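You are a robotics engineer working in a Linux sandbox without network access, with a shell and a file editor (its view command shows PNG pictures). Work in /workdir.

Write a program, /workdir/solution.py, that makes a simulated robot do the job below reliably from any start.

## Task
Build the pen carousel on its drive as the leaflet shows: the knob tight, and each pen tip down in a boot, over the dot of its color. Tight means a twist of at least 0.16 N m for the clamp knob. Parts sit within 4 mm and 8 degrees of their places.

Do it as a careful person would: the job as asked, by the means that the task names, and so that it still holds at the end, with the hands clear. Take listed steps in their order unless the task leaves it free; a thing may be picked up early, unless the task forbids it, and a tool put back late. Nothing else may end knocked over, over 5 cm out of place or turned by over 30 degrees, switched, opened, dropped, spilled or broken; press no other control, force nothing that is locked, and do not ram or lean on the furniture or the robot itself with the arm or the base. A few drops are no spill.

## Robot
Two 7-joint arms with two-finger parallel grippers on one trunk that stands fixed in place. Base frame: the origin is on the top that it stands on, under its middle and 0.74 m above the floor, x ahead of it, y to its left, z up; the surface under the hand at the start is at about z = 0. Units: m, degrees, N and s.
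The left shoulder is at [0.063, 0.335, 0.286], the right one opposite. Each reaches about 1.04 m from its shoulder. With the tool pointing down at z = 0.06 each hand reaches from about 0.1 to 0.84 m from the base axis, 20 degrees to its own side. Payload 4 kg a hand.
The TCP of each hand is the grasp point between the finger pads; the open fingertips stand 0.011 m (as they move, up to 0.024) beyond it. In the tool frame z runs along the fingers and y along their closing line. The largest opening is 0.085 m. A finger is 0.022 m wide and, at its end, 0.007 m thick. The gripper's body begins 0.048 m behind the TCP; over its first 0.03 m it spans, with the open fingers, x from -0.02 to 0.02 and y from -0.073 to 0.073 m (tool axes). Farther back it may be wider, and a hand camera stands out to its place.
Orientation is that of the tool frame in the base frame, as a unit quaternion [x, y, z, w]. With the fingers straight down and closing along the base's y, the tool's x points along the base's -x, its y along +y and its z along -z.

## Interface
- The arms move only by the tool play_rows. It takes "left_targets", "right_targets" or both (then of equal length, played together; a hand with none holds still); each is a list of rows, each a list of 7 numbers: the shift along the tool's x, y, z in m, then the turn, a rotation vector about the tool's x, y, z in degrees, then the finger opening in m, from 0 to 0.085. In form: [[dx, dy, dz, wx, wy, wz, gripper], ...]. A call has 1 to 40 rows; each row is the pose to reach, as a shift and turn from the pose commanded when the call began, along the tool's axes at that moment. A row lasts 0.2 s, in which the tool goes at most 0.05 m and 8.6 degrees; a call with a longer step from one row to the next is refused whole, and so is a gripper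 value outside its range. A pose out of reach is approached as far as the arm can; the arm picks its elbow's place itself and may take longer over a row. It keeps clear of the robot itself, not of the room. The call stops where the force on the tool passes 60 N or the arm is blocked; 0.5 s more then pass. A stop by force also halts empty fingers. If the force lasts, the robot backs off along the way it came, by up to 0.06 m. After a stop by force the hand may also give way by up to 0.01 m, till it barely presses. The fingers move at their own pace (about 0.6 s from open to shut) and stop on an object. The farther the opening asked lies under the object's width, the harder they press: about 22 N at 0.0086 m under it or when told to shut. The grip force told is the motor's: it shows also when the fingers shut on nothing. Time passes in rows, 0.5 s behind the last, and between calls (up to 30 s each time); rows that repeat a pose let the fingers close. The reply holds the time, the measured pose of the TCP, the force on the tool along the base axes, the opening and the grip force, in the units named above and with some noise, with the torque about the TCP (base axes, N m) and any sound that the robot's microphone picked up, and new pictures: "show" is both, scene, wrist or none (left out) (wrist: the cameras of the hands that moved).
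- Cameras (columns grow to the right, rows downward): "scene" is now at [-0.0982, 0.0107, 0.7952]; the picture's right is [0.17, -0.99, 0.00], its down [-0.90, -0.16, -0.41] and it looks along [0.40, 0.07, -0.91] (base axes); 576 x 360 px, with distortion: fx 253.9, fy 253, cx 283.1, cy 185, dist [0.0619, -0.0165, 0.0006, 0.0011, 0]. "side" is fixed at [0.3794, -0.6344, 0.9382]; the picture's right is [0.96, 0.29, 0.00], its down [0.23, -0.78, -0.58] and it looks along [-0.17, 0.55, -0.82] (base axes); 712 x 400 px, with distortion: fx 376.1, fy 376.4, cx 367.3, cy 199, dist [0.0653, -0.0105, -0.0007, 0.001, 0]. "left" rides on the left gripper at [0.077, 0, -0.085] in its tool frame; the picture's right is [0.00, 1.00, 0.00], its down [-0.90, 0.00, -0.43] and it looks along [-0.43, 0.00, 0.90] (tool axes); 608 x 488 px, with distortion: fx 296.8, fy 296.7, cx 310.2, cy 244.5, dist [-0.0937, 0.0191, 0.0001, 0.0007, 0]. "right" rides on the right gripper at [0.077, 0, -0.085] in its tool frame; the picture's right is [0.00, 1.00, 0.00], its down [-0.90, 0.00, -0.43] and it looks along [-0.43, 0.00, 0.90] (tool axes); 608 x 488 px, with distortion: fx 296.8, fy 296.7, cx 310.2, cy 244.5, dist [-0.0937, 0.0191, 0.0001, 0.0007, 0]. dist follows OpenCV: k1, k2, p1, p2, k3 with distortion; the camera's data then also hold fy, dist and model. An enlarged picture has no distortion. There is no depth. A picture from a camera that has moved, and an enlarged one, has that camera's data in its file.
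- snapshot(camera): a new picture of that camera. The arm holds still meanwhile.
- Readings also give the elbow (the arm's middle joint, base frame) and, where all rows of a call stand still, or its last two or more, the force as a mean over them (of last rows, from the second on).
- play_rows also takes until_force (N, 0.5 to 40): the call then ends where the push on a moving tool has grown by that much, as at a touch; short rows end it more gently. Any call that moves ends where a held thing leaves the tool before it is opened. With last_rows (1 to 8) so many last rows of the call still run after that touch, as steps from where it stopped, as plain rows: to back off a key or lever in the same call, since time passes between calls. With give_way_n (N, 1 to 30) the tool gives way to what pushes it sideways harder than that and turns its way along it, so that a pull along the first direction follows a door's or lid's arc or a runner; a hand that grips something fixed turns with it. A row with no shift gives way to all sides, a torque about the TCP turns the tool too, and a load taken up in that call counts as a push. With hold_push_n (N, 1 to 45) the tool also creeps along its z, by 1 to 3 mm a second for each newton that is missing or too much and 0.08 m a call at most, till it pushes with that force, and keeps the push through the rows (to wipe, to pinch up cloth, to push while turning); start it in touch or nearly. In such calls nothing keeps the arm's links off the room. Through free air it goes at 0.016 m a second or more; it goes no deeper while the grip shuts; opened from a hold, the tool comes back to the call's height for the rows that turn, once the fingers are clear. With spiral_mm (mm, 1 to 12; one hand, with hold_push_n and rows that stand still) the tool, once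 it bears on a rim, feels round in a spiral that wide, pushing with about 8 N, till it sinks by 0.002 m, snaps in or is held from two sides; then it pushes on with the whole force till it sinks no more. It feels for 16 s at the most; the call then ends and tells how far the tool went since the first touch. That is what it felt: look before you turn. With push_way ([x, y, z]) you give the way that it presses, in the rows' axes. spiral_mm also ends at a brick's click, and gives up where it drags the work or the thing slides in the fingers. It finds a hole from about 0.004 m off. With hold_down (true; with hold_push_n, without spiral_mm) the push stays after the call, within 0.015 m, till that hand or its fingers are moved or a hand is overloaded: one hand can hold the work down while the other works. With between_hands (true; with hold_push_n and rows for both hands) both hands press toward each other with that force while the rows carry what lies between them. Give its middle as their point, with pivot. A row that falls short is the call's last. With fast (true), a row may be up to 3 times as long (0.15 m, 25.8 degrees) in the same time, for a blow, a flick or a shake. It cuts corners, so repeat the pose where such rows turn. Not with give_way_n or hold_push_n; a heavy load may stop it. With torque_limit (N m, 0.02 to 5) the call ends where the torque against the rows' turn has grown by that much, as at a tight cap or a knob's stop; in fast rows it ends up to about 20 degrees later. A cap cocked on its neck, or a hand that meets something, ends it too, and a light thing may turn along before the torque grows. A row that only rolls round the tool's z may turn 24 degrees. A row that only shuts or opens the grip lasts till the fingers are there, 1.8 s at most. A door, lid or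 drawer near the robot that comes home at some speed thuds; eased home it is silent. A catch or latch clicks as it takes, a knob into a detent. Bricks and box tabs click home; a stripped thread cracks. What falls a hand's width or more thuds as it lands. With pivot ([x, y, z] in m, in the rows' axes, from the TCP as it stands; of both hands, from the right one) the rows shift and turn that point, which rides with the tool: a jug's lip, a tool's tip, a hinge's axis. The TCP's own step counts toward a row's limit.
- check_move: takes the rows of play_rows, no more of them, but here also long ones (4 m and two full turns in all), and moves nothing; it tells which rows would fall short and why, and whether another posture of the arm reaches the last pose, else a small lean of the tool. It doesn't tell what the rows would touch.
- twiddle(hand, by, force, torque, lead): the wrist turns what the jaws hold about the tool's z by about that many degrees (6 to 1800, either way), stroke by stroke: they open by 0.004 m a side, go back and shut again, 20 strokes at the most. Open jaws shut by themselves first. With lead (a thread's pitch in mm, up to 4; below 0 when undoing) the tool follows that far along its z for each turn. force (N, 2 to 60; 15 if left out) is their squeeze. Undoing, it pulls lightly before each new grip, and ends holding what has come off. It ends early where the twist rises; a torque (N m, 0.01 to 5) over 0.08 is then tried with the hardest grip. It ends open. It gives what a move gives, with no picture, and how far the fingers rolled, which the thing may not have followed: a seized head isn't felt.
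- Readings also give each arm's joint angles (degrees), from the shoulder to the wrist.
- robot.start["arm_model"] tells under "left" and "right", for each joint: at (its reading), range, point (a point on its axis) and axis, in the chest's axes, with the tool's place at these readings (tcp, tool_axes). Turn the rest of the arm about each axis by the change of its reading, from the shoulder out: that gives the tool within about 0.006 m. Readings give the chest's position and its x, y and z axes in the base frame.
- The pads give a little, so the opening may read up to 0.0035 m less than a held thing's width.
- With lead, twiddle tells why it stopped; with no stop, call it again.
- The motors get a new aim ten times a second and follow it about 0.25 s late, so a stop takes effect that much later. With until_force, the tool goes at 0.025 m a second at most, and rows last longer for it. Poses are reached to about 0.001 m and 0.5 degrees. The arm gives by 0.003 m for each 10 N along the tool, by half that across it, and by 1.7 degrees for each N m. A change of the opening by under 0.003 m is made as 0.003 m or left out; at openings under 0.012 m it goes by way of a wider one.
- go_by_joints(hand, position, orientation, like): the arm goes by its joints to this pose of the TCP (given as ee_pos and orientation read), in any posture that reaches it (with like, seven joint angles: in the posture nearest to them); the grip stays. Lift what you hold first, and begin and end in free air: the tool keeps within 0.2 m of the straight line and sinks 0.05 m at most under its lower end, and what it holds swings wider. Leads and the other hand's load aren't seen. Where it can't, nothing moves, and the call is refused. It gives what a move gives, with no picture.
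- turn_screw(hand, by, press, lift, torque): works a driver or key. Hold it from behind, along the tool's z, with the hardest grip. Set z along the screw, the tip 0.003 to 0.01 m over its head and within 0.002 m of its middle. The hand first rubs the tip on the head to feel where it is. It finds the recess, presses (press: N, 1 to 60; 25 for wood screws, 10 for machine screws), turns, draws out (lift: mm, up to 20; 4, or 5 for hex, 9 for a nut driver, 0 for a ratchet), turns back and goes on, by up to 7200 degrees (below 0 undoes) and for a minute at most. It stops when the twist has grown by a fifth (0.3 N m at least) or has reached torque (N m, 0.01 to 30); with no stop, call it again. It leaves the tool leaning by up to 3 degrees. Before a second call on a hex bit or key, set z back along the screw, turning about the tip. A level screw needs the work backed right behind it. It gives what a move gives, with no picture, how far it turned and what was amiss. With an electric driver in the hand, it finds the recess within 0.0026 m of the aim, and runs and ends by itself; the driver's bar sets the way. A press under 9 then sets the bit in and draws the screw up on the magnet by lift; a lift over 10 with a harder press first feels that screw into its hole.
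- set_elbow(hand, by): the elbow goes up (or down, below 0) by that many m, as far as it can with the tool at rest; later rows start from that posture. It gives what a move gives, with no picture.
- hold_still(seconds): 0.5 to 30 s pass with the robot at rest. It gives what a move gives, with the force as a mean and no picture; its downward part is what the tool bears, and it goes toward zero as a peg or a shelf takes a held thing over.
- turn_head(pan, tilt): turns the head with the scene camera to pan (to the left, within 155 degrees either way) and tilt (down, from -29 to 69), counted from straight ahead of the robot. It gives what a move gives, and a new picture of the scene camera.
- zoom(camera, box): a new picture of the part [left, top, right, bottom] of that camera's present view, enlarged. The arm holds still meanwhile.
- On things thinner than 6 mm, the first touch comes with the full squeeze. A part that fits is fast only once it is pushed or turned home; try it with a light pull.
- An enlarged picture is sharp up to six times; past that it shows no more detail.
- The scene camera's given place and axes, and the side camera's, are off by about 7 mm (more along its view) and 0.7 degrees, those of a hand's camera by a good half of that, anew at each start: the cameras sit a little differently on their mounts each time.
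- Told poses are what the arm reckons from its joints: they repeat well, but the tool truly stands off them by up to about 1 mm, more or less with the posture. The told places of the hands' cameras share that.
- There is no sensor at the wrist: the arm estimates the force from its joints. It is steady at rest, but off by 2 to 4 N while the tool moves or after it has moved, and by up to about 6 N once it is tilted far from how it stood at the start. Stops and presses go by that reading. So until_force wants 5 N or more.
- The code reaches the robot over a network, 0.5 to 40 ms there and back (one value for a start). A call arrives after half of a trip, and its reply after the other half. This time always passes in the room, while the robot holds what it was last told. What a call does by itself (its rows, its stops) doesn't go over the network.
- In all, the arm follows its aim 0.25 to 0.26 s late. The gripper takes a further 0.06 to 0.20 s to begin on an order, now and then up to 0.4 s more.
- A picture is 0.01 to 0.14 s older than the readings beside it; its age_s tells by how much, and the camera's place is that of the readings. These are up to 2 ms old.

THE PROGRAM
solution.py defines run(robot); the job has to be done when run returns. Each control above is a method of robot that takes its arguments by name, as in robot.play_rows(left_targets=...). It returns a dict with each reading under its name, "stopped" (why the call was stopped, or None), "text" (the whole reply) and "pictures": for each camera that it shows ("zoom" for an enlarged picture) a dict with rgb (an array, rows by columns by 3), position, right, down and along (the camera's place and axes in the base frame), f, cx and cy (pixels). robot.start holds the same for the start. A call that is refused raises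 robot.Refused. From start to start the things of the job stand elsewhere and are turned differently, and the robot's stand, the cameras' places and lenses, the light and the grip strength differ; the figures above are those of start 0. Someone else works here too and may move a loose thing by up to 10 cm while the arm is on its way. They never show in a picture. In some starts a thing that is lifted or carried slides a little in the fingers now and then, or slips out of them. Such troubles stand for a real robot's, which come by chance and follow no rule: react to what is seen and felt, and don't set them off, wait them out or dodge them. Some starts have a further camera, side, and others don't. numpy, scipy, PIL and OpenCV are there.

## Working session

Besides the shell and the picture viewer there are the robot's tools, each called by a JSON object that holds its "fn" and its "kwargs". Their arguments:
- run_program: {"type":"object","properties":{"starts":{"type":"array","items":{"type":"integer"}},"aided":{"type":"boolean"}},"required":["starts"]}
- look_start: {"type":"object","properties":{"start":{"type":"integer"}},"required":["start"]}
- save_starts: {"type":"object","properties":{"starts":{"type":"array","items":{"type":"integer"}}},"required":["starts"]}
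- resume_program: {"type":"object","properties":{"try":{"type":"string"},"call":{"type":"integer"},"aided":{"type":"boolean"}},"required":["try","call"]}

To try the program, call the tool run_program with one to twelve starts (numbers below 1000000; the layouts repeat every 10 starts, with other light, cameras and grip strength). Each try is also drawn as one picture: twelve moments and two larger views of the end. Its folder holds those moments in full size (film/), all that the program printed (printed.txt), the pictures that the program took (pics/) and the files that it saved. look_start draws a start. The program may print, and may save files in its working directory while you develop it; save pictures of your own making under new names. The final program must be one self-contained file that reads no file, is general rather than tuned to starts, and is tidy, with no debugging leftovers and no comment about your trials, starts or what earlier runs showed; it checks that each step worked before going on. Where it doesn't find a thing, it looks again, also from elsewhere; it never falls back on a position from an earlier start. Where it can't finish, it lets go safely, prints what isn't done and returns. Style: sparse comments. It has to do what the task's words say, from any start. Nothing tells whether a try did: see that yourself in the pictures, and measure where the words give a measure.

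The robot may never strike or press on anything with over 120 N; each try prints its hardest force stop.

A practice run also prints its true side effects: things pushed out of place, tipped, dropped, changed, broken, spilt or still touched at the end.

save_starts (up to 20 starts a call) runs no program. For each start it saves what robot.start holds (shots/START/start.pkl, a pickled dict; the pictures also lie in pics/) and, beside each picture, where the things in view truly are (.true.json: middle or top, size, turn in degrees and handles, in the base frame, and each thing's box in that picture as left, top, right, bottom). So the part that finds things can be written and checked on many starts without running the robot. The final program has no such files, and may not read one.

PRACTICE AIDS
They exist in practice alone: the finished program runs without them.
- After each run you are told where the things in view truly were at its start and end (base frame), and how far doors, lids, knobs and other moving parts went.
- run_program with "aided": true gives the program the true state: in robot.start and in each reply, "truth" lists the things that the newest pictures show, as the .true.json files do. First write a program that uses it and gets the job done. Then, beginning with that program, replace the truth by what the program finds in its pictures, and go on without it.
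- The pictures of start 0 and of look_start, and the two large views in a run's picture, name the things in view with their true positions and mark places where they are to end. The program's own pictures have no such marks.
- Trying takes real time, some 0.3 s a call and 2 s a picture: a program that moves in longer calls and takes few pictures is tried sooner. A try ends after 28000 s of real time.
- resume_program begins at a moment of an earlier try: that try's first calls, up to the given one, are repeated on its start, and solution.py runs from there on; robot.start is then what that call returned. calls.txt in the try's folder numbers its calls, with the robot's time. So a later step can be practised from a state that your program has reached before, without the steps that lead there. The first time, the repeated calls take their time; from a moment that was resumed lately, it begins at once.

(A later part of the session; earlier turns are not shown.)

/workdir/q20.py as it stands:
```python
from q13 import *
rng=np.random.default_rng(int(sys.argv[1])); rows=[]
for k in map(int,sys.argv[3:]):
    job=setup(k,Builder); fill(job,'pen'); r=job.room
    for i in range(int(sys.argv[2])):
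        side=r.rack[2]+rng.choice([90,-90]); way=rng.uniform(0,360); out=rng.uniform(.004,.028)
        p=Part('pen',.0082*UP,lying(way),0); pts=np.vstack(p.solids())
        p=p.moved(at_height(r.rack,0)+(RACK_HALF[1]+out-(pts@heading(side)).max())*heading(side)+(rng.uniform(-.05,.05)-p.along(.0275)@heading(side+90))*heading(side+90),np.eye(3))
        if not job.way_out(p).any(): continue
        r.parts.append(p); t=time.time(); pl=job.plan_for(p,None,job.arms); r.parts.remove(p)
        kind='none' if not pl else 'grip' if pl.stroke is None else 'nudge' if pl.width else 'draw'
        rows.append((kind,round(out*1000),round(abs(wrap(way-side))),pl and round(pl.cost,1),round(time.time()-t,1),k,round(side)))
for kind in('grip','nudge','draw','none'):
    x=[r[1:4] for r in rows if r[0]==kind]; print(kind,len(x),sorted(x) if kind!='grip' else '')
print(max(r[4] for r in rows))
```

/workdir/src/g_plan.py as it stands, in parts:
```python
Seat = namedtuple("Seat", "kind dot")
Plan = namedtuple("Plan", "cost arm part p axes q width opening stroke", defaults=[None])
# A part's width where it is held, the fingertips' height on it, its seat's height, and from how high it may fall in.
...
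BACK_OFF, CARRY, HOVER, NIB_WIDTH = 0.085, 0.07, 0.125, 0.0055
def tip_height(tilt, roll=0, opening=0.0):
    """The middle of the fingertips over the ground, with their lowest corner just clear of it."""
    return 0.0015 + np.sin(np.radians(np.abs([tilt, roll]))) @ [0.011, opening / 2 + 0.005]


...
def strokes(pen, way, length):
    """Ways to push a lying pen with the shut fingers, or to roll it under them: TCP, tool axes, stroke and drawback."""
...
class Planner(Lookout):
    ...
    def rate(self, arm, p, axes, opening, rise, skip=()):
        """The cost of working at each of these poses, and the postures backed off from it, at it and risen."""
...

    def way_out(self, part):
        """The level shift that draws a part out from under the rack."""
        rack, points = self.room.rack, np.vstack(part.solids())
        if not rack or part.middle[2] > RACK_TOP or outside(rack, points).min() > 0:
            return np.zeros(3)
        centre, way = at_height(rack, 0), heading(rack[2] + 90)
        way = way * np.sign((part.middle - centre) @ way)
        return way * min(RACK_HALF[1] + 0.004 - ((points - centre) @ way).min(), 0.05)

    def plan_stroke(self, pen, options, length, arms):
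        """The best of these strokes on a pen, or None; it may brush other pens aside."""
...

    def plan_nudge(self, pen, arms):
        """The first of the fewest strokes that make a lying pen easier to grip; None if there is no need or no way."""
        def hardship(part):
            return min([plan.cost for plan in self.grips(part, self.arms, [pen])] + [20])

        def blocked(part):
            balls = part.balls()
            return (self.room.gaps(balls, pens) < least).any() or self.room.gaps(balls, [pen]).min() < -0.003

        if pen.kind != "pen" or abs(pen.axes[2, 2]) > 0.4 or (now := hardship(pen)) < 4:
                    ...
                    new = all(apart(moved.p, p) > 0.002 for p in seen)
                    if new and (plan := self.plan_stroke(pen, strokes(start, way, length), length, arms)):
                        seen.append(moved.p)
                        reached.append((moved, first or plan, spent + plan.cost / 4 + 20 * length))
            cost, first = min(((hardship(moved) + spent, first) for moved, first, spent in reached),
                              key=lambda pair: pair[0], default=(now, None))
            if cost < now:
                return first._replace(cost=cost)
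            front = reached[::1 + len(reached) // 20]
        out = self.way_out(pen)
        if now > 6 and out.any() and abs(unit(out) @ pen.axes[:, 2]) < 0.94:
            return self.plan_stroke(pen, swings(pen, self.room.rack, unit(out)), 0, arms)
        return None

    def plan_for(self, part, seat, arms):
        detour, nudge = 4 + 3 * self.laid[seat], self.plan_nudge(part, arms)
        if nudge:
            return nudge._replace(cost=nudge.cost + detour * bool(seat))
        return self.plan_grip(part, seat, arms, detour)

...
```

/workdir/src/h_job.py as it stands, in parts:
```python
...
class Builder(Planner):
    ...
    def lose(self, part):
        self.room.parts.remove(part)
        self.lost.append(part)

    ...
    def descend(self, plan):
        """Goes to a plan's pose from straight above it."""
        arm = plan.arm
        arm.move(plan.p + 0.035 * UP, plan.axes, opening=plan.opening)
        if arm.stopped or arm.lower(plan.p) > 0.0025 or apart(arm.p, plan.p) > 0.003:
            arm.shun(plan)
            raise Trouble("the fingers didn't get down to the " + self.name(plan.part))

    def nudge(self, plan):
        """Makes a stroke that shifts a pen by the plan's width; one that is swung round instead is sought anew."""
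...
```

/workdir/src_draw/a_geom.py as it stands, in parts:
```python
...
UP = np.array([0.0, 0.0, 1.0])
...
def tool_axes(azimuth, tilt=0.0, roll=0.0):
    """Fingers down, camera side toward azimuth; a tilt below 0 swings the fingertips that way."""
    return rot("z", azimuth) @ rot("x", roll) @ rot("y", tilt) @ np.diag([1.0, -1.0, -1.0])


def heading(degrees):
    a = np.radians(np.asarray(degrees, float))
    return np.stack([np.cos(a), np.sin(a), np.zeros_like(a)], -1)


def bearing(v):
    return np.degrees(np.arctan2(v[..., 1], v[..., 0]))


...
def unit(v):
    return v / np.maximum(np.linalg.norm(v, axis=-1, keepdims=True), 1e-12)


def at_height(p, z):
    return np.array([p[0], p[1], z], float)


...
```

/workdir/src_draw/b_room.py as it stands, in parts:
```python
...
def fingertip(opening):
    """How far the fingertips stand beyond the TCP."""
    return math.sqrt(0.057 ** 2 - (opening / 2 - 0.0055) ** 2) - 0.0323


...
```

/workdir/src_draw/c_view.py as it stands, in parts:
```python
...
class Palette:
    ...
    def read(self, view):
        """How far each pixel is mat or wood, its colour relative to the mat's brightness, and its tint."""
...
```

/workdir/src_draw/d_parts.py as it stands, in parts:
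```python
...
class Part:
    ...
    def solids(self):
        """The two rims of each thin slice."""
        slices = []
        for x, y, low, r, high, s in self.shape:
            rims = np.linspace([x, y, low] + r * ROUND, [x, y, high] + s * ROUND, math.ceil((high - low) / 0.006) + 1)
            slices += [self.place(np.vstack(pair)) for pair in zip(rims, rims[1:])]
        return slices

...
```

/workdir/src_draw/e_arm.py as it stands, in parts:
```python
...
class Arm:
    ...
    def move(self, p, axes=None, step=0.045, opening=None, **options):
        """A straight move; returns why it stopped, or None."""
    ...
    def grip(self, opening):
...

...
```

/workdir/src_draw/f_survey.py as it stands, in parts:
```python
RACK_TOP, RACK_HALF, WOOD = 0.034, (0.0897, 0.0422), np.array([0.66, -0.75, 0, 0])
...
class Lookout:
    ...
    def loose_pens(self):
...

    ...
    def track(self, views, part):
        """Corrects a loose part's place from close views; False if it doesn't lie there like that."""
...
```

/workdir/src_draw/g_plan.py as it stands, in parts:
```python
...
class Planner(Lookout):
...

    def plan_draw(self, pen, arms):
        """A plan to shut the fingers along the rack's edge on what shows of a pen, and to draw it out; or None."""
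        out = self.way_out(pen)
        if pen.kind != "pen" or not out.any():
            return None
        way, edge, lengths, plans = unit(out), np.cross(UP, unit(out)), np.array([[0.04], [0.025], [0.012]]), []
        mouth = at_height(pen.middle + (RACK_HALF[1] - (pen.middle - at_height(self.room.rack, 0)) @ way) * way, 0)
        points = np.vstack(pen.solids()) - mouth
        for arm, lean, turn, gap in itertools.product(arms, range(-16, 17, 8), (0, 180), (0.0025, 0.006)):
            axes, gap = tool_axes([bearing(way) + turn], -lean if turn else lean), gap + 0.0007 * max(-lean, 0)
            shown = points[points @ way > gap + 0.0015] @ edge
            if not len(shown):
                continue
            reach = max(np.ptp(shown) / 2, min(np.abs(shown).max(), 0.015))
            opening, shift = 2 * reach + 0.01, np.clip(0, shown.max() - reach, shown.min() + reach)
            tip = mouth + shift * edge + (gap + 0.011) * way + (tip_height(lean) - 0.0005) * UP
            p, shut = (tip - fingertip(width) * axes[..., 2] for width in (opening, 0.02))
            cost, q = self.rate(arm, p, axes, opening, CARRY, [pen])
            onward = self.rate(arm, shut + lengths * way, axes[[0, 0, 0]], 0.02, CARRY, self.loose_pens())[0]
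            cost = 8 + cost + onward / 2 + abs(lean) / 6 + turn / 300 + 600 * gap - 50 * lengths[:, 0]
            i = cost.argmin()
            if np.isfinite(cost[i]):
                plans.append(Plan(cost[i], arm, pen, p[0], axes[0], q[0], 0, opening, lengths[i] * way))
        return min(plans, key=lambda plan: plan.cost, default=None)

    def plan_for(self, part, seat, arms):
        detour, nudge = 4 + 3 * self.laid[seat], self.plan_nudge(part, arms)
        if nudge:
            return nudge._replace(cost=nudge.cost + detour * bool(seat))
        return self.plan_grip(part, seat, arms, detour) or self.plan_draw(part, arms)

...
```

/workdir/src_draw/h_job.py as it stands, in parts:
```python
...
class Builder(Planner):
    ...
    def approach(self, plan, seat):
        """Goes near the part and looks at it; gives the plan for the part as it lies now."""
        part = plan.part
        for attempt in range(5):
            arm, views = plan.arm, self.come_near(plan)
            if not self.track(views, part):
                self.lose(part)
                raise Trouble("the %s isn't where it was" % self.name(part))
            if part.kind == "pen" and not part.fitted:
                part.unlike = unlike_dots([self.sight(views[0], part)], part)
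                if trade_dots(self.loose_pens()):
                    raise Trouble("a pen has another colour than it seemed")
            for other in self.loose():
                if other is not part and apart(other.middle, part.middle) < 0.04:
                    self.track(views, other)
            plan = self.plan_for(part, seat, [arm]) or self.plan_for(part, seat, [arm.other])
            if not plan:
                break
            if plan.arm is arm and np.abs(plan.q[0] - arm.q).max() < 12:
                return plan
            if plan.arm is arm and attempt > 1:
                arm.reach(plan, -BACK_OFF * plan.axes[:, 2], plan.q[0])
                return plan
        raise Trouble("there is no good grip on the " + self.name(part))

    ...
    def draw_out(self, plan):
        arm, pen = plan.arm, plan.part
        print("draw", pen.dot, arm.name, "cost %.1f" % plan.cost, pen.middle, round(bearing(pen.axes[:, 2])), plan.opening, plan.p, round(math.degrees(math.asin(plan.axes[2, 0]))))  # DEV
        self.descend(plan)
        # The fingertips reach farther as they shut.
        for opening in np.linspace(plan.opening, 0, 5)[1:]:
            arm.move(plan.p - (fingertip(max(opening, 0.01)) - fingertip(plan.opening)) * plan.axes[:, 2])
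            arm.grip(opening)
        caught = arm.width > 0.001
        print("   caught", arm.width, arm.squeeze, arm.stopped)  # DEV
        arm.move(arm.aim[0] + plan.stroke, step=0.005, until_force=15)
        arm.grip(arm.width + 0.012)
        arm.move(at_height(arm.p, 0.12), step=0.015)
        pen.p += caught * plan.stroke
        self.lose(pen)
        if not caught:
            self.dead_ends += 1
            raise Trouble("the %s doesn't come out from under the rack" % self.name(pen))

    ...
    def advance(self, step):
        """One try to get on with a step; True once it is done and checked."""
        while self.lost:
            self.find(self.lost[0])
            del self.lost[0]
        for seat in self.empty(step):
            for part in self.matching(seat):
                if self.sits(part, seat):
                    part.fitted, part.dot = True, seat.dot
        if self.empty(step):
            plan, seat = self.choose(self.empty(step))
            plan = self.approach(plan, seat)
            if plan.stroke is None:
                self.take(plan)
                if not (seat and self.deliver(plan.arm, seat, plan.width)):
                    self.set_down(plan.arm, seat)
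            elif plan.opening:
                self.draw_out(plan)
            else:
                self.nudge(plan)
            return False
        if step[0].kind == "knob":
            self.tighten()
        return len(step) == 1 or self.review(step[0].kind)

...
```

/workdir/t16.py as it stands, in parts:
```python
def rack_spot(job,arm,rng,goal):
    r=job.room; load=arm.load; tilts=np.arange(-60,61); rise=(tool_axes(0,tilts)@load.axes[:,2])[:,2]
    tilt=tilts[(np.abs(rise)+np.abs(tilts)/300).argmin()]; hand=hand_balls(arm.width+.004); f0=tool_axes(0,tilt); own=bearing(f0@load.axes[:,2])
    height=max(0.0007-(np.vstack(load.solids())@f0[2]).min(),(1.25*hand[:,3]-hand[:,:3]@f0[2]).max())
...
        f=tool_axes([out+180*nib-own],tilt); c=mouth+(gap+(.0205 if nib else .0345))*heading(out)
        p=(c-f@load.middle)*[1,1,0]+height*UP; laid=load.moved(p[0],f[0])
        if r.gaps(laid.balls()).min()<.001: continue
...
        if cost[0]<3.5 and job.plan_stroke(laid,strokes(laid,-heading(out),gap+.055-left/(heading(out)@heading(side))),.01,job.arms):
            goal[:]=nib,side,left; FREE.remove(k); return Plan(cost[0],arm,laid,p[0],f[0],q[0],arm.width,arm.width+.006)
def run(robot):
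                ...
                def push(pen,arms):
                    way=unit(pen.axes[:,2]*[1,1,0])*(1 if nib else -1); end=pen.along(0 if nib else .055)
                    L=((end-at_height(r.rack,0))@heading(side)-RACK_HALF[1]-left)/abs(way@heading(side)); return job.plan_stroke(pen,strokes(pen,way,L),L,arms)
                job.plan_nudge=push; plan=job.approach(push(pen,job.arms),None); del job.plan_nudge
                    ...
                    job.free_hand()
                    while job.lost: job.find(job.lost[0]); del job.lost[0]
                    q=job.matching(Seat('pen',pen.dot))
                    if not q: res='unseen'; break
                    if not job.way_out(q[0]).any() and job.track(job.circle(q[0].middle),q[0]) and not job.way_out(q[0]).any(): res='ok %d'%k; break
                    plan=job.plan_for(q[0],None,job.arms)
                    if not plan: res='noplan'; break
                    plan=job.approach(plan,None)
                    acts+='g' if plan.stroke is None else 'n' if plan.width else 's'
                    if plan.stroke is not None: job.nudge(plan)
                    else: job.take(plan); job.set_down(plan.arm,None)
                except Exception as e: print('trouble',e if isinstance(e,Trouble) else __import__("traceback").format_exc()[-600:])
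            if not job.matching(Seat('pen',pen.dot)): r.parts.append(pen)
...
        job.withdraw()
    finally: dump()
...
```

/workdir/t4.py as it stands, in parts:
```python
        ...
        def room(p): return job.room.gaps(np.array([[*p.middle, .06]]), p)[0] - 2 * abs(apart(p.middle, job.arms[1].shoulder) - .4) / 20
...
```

```bash
cd /workdir && cp -r src src_swing && cp src_draw/g_plan.py src_draw/h_job.py src/ && python3 - <<'E'
g=open('src/g_plan.py').read(); h=open('src/h_job.py').read()
a=g.index('    def way_out(self'); b=g.index('    def plan_draw(self'); c=g.index('    def plan_for(self')
way_out=g[a:b]; g=g[:a]+g[c:]
g=g.replace(" or self.plan_draw(part, arms)","")
g=g.replace('''width opening stroke", defaults=[None])''','''width opening stroke sweep", defaults=[None, None])''')
g=g.replace('''    def plan_nudge(self, pen, arms):
''',way_out+'''    def plan_draw(self, pen, out, arms):
        """A plan to sweep the end of a pen square to the rack's edge, shut the fingers on it and draw it out."""
        edge = at_height(pen.middle + (RACK_HALF[1] - (pen.middle - at_height(self.room.rack, 0)) @ out) * out, 0)
        points, slant = np.vstack(pen.solids()) - edge, pen.axes[:, 2] @ out
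        way = np.cross(UP, out)
        way *= math.copysign(1, way @ pen.axes[:, 2]) * (1 if slant < -0.1 else -1)
        # The pen turns like a trailer that is pushed backward.
        needed = 0.01 + 0.03 * math.acosh(1 / np.clip(abs(slant), 0.25, 1))
        pulls, plans = np.outer([0.04, 0.025, 0.012], out), []
        for arm, lean, turn, gap in itertools.product(arms, range(-16, 17, 8), (0, 180), (0.0025, 0.006)):
            axes, gap = tool_axes(np.full(3, bearing(out) + turn), -lean if turn else lean), gap - 0.0007 * min(lean, 0)
            shown = points[points @ out > gap + 0.0015] @ way
            if not len(shown):
                continue
            opening = np.ptp(shown) + 0.014
            sweep = max(needed - opening / 2, 0) * way
            tip = edge + (shown.min() + shown.max()) / 2 * way + (gap + 0.011) * out + (tip_height(lean) - 0.0005) * UP
            p, shut = (tip - fingertip(width) * axes[0, :, 2] for width in (opening, 0.02))
            cost, q = self.rate(arm, p[None], axes[:1], opening, CARRY, [pen])
            cost += self.rate(arm, (p + sweep)[None], axes[:1], opening, 0, self.loose_pens())[0] / 4
            cost = cost + self.rate(arm, shut + sweep + pulls, axes, 0.02, CARRY, self.loose_pens())[0] / 2
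            cost += 7 + abs(lean) / 6 + turn / 300 + 600 * gap - 50 * pulls @ out
            if np.isfinite(cost.min()):
                plans.append(Plan(cost.min(), arm, pen, p, axes[0], q[0], 0, opening, pulls[cost.argmin()], sweep))
        return min(plans, key=lambda plan: plan.cost, default=None)

    def plan_nudge(self, pen, arms):
''')
g=g.replace('''            front = reached[::1 + len(reached) // 20]
        return None
''','''            front = reached[::1 + len(reached) // 20]
        out = self.way_out(pen)
        return self.plan_draw(pen, unit(out), arms) if now > 7 and out.any() else None
''')
h=h.replace('''            elif plan.opening:
                self.draw_out(plan)
            else:
                self.nudge(plan)
''','''            elif plan.sweep is None:
                self.nudge(plan)
            else:
                self.draw_out(plan)
''')
h=h.replace('''        # The fingertips reach farther as they shut.
        for opening in np.linspace(plan.opening, 0, 5)[1:]:
            arm.move(plan.p - (fingertip(max(opening, 0.01)) - fingertip(plan.opening)) * plan.axes[:, 2])
            arm.grip(opening)
''','''        arm.move(plan.p + plan.sweep, step=0.003, until_force=15)
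        swept = arm.aim[0]
        # The fingertips reach farther as they shut.
        for opening in np.linspace(plan.opening, 0, 4)[1:]:
            arm.move(swept - (fingertip(max(opening, 0.01)) - fingertip(plan.opening)) * plan.axes[:, 2])
            arm.grip(opening)
''').replace("plan.opening, plan.p, round(math.degrees(math.asin(plan.axes[2, 0]))))  # DEV\n        self.descend(plan)\n        arm.move(plan.p + plan.sweep","round(plan.opening * 1000), round(1000 * plan.sweep[1]), plan.p, round(math.degrees(math.asin(plan.axes[2, 0]))))  # DEV\n        self.descend(plan)\n        arm.move(plan.p + plan.sweep")
h=h.replace("            if not self.track(views, part):\n                self.lose(part)","            if not self.track(views, part) and (plan.sweep is None or part is not self.hunted):\n                self.lose(part)")
open('src/g_plan.py','w').write(g); open('src/h_job.py','w').write(h)
t=open('t16.py').read()
t=t.replace("job.plan_stroke(laid,strokes(laid,-heading(out),gap+.055-left/(heading(out)@heading(side))),.01,job.arms)","job.plan_stroke(laid,laid,-heading(out),gap+.055-left/(heading(out)@heading(side)),job.arms)")
t=t.replace("job.plan_stroke(pen,strokes(pen,way,L),L,arms)","job.plan_stroke(pen,pen,way,L,arms)")
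t=t.replace("'n' if plan.width else 's'","'n' if plan.sweep is None else 'd'").replace("if plan.stroke is not None: job.nudge(plan)","if plan.stroke is not None: (job.nudge if plan.sweep is None else job.draw_out)(plan)")
open('t16.py','w').write(t)
E
./mk.sh t16.py; sed -i "s/'nudge' if pl.width else 'draw'/'nudge' if pl.sweep is None else 'draw'/" q20.py; (python3 q20.py 1 12 0 1 2 3 > v/o1.txt 2>&1 &  python3 q20.py 2 10 5 6 7 8 9 > v/o2.txt 2>&1; wait); cat v/o1.txt v/o2.txt | sed 's/np.float64//g' | cut -c1-300; grep -n "def draw_out" -A26 src/h_job.py | cut -c1-130; grep -n "^def likeness_\|^def locate" -A62 src/d_parts.py | cut -c1-125
```

```text
grip 12 
nudge 0 []
draw 27 [(4, 99, (9.1)), (4, 143, (9.8)), (5, 18, (9.7)), (5, 32, (12.7)), (7, 17, (9.2)), (7, 162, (10.7)), (8, 171, (8.6)), (9, 71, (9.6)), (9, 96, (9.3)), (9, 176, (8.7)), (10, 93, (17.3)), (10, 107, (10.6)), (11, 107, (10.7)), (11, 121, (9.6)), (11, 145, (8.6)), (12, 14, (10.0)), (12, 135, (9.8)
none 3 [(7, 28, None), (9, 16, None), (19, 132, None)]
9.8
grip 14 
nudge 2 [(20, 106, (8.5)), (24, 65, (7.5))]
draw 24 [(6, 83, (8.7)), (8, 39, (10.5)), (8, 62, (8.7)), (9, 38, (8.6)), (9, 159, (12.5)), (9, 172, (8.6)), (10, 31, (8.7)), (10, 84, (12.8)), (10, 106, (11.0)), (13, 55, (8.6)), (14, 84, (9.6)), (14, 126, (11.2)), (15, 27, (8.6)), (15, 76, (9.9)), (15, 107, (9.6)), (15, 139, (8.7)), (15, 149, (11.
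none 6 [(4, 73, None), (5, 65, None), (5, 106, None), (5, 140, None), (11, 41, None), (13, 121, None)]
5.3
145:    def draw_out(self, plan):
146-        arm, pen = plan.arm, plan.part
147-        print("draw", pen.dot, arm.name, "cost %.1f" % plan.cost, pen.middle, round(bearing(pen.axes[:, 2])), round(plan.openi
148-        self.descend(plan)
149-        arm.move(plan.p + plan.sweep, step=0.003, until_force=15)
150-        swept = arm.aim[0]
151-        # The fingertips reach farther as they shut.
152-        for opening in np.linspace(plan.opening, 0, 4)[1:]:
153-            arm.move(swept - (fingertip(max(opening, 0.01)) - fingertip(plan.opening)) * plan.axes[:, 2])
154-            arm.grip(opening)
155-        caught = arm.width > 0.001
156-        print("   caught", arm.width, arm.squeeze, arm.stopped)  # DEV
157-        arm.move(arm.aim[0] + plan.stroke, step=0.005, until_force=15)
158-        arm.grip(arm.width + 0.012)
159-        arm.move(at_height(arm.p, 0.12), step=0.015)
160-        pen.p += caught * plan.stroke
161-        self.lose(pen)
162-        if not caught:
163-            self.dead_ends += 1
164-            raise Trouble("the %s doesn't come out from under the rack" % self.name(pen))
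165-
166-    def take(self, plan):
167-        arm, part = plan.arm, plan.part
168-        print("take", part.kind, part.dot, arm.name, "cost %.1f" % plan.cost, part.middle, plan.width, plan.opening, round(mat
169-        self.descend(plan)
170-        arm.grip(max(plan.width - 0.008, 0))
171-        if arm.stopped or arm.squeeze < 2 or not arm.opening + 0.0015 < arm.width < plan.width + 0.006:
369:def locate(sights, likeness, part, spot, guesses, housing):
370-    """A part near a spot, however it lies, from views of several sides with their maps of its colour; or None."""
371-    step, bulk = 0.002, 0.4 * part.radius
372-    grid = patch(at_height(spot, 0), 0.085, step)[:, :, None] + np.arange(-0.01, 0.125, step)[:, None] * UP
373-    volume = np.mean([np.where(view.at(cover, grid, HIDDEN) > grid[..., 2] + 0.002, UNSURE, view.at(like, grid))
374-                      for (view, cover), like in zip(sights, likeness)], 0) * (grid[..., 2] >= 0)
375-
376-    def agreement(points):
377-        cells = np.round((points - grid[0, 0, 0]) / step).astype(int)
378-        return volume.ravel()[np.ravel_multi_index(np.moveaxis(cells, -1, 0), volume.shape, "clip")].mean(-1)
379-
380-    def settled(guess):
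381-        guess = fit_part(sights, guess, np.eye(3), guess.axes.T[:2], reaches=(0.005, 0.003, 0.002))
382-        guess = turned_to_fit(*sights[0], guess) if part.large else guess
383-        fit = fit_part(sights, guess, np.eye(3), guess.axes.T[:2 + part.large], reaches=(0.002, 0.001, 0.0007))
384-        inner = fit.core(0.5) + 0.001 * UP
385-        fit.score = agreement(fit.core(0.85)) - np.mean((inner[:, 2] < 0) | (clear_of([housing], inner) == 0))
386-        return fit
387-
388-    def likelihood(fit):
389-        return fit.support + 0.7 * fit.score - 0.3 * (fit.large and fit.axes[2, 2] < 0)
390-
391-    centres = grid.reshape(-1, 3)[np.argsort(-ndimage.gaussian_filter(volume, bulk / step).ravel())[:750:3]]
392-    frames = rot("z", 137.508 * np.arange(400)) @ rot("y", np.degrees(np.arccos(np.linspace(1, -1, 400))))
393-    skin = (part.core(0.85) - part.middle) @ part.axes
394-    scores = np.array([agreement(centres[:, None] + skin @ frame.T) for frame in frames])
395-    resting = [np.eye(3)] + [rot("x", 180), *lying(np.arange(0, 360, 30))] * (not part.large)
396-    guesses = guesses + [part.turned(axes, centres[0]) for axes in resting]
397-    for _ in range(8 if part.large else 20):
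398-        i, j = np.unravel_index(scores.argmax(), scores.shape)
399-        guesses.append(part.turned(frames[i], centres[j]))
400-        near = np.linalg.norm(centres - centres[j], axis=1) < 2.5 * bulk
401-        scores[np.ix_(frames[:, :, 2] @ frames[i, :, 2] > 0.92, near)] = 0
402-    best = max(map(settled, guesses), key=likelihood)
403-    for _ in range(3):
404-        best = max(best, settled(best), settled(best.upended()), key=likelihood)
405-    print("   locate", part.kind, best.middle, best.axes[:, 2].round(2), "support %.2f colour %.2f" % (best.support, best
406-    if best.support < 0.5 or best.score < min(0.58, 1.28 - best.support):
407-        return None
408-    return best.flipped() if wrong_way(sights, best) else best
409-
410-
411-def sticking_out(sights, likeness, pen, rack, spot):
412-    """A pen of which only an end shows from under the rack near a spot, or None."""
413-    points, offsets = patch(at_height(spot, pen.radius), 0.06, 0.001), patch(0, 0.036, 0.001)
414-    signs = [(view.at(cover, points, HIDDEN) < 0) * view.at((like > 0.5) - 0.4 * view.maps.mat + 0.14, points)
415-             for (view, cover), like in zip(sights, likeness)]
416-    evidence, guesses = np.mean(signs, 0) * (outside(rack, points) > 0.002), []
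417-    for way in range(0, 360, 8):
418-        guess = pen.turned(lying(way), np.zeros(3))
419-        outline = np.any([outside(prism, offsets) <= 0 for prism in guess.blocks()], 0)
420-        area = cv2.filter2D(evidence, -1, outline.astype(np.float32)) * (outside(rack, points) < 0.01)
421-        guesses.append(guess.moved(points[np.unravel_index(area.argmax(), area.shape)], np.eye(3)))
422-        guesses[-1].score = area.max() / 250
423-    fits = [refine(sights, guess) for guess in sorted(guesses, key=lambda guess: -guess.score)[:16]]
424-    best = max(fits, key=lambda fit: fit.support + fit.score)
425-    print("   sticking", "%s %d %.0f %.2f;" % (best.middle[:2], bearing(best.axes[:, 2]), best.score * 250, best.support)
426-    return best if best.support + best.score > 0.7 and best.score > 0.01 else None
427-
428-
429-def pick_out(candidates):
430-    """The best candidates that don't overlap; a large part outweighs the small ones that it explains."""
431-    bonus = {"wheel": 0.3, "guide": 0.3, "pen": 0.12, "knob": 0.1}
```

```bash
cd /workdir && ls && wc -l src/* && cat mk.sh final.sh t16.py
```

```text
__pycache__
base.py
cal011.pkl
cal1.py
cal5.npy
dev.py
devlog.py
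final.sh
g1.py
g2.py
g3.py
g4.py
g5.py
g6.py
g7.py
k0.py
lg.py
m1.py
meas.py
mk.sh
mont.py
p1.py
p2.py
pics
q1.py
q10.py
q11.py
q12.py
q13.py
q14.py
q15.py
q16.py
q17.py
q18.py
q19.py
q2.py
q20.py
q21.py
q22.py
q23.py
q24.py
q25.py
q26.py
q27.py
q28.py
q29.py
q3.py
q30.py
q31.py
q32.py
q33.py
q34.py
q35.py
q36.py
q4.py
q5.py
q6.py
q7.py
q8.py
q9.py
r1.py
r10.py
r11.py
r12.py
r2.py
r3.py
r4.py
r5.py
r6.py
r7.py
r8.py
r9.py
runs
s1.py
shots
sim.py
sol_ctx12.py
solution.py
src
src_036
src_ctx10
src_ctx11
src_ctx12
src_ctx3
src_ctx5
src_ctx6
src_ctx7
src_ctx8
src_ctx9
src_draw
src_pre_tidy
src_swing
start0
t1.py
t10.py
t11.py
t12.py
t13.py
t14.py
t15.py
t16.py
t2.py
t3.py
t4.py
t5.py
t6.py
t7.py
t8.py
t9.py
tr.sh
unused.py
v
x1.py
x10.py
x11.py
x2.py
x3.py
x4.py
x5.py
x6.py
x7.py
x8.py
x9.py
y1.py
y2.py
y3.py
y4.py
y5.py
z1.py
z10.py
z11.py
z12.py
z2.py
z3.py
z4.py
z5.py
z6.py
z7.py
z8.py
z9.py
   115 src/a_geom.py
    98 src/b_room.py
   205 src/c_view.py
   436 src/d_parts.py
   226 src/e_arm.py
   302 src/f_survey.py
   291 src/g_plan.py
   420 src/h_job.py
  2093 total
#!/bin/sh
cat src/*.py devlog.py ${1:-t3.py} > solution.py && python -m py_compile solution.py
#!/bin/sh
cat src/*.py | grep -v '# DEV$' > solution.py && python -m py_compile solution.py && wc solution.py
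def rack_spot(job,arm,rng,goal):
    r=job.room; load=arm.load; tilts=np.arange(-60,61); rise=(tool_axes(0,tilts)@load.axes[:,2])[:,2]
    tilt=tilts[(np.abs(rise)+np.abs(tilts)/300).argmin()]; hand=hand_balls(arm.width+.004); f0=tool_axes(0,tilt); own=bearing(f0@load.axes[:,2])
    height=max(0.0007-(np.vstack(load.solids())@f0[2]).min(),(1.25*hand[:,3]-hand[:,:3]@f0[2]).max())
    for _ in range(200):
        k=rng.choice(FREE); side=r.rack[2]+(90,-90)[k%2]; out=side+(-1,1)[k//2]*np.sign(heading(side+90)@heading(r.rack[2]))*rng.uniform(30,65); nib=rng.uniform()<.65
        mouth=at_height(r.rack,0)+RACK_HALF[1]*heading(side)+(-1,1)[k//2]*rng.uniform(.035,.045)*heading(r.rack[2]); gap=rng.uniform(.012,.04)
        f=tool_axes([out+180*nib-own],tilt); c=mouth+(gap+(.0205 if nib else .0345))*heading(out)
        p=(c-f@load.middle)*[1,1,0]+height*UP; laid=load.moved(p[0],f[0])
        if r.gaps(laid.balls()).min()<.001: continue
        cost,q=job.rate(arm,p,f,arm.width+.006,CARRY); left=rng.uniform(.008,.016)
        if cost[0]<3.5 and job.plan_stroke(laid,laid,-heading(out),gap+.055-left/(heading(out)@heading(side)),job.arms):
            goal[:]=nib,side,left; FREE.remove(k); return Plan(cost[0],arm,laid,p[0],f[0],q[0],arm.width,arm.width+.006)
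def run(robot):
    robot = Spy(robot); job=Builder(robot); rng=np.random.default_rng(int(robot.start['pictures']['scene']['rgb'].sum()))
    try:
        for arm in job.arms: job.park(arm)
        job.survey(); job.add_pen_steps(); r=job.room; n=0
        for big in [x for x in r.parts if x.kind in('guide','knob','sleeve') and outside(r.rack,x.middle)<.1]:
            try:
                job.free_hand(); plan=job.approach(job.plan_for(big,None,job.arms),None); job.take(plan)
                job.free_spots=lambda arm:[s for s in Builder.free_spots(job,arm) if outside(r.rack,s)>.16]; job.set_down(plan.arm,None)
            except Exception as e: print('scramble',e)
            job.__dict__.pop('free_spots',0)
        for pen in job.loose_pens():
            goal=[]
            try:
                job.free_hand(); job.lost.clear(); plan=job.plan_for(pen,None,job.arms)
                if not plan or plan.cost>3 or pen not in r.parts or not FREE: continue
                job.laying=lambda arm,*a:rack_spot(job,arm,rng,goal) or Builder.laying(job,arm,*a)
                plan=job.approach(plan,None); job.take(plan); job.set_down(plan.arm,None); pen=r.parts[-1]; del job.laying
                if not goal: continue
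                nib,side,left=goal
                def push(pen,arms):
                    way=unit(pen.axes[:,2]*[1,1,0])*(1 if nib else -1); end=pen.along(0 if nib else .055)
                    L=((end-at_height(r.rack,0))@heading(side)-RACK_HALF[1]-left)/abs(way@heading(side)); return job.plan_stroke(pen,pen,way,L,arms)
                job.plan_nudge=push; plan=job.approach(push(pen,job.arms),None); del job.plan_nudge
                if plan.stroke is None: continue
                job.nudge(plan); n+=1
            except Exception as e:
                print('scramble',e); job.__dict__.pop('laying',0); job.__dict__.pop('plan_nudge',0); continue
            if pen in r.parts: r.parts.remove(pen)
            job.lost.clear(); print('TRIAL',pen.dot,'nib' if nib else 'cap','%.0f'%(left*1000),pen.middle,round(bearing(pen.axes[:,2]))); res='fail'; acts=''
            job.lost.append(pen); job.dead_ends=0
            for k in range(6):
                try:
                    job.free_hand()
                    while job.lost: job.find(job.lost[0]); del job.lost[0]
                    q=job.matching(Seat('pen',pen.dot))
                    if not q: res='unseen'; break
                    if not job.way_out(q[0]).any() and job.track(job.circle(q[0].middle),q[0]) and not job.way_out(q[0]).any(): res='ok %d'%k; break
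                    plan=job.plan_for(q[0],None,job.arms)
                    if not plan: res='noplan'; break
                    plan=job.approach(plan,None)
                    acts+='g' if plan.stroke is None else 'n' if plan.sweep is None else 'd'
                    if plan.stroke is not None: (job.nudge if plan.sweep is None else job.draw_out)(plan)
                    else: job.take(plan); job.set_down(plan.arm,None)
                except Exception as e: print('trouble',e if isinstance(e,Trouble) else __import__("traceback").format_exc()[-600:])
            if not job.matching(Seat('pen',pen.dot)): r.parts.append(pen)
            print('END',pen.dot,'nib' if nib else 'cap','%.0f'%(left*1000),res,acts)
        job.withdraw()
    finally: dump()
FREE=[0,1,2,3]
```

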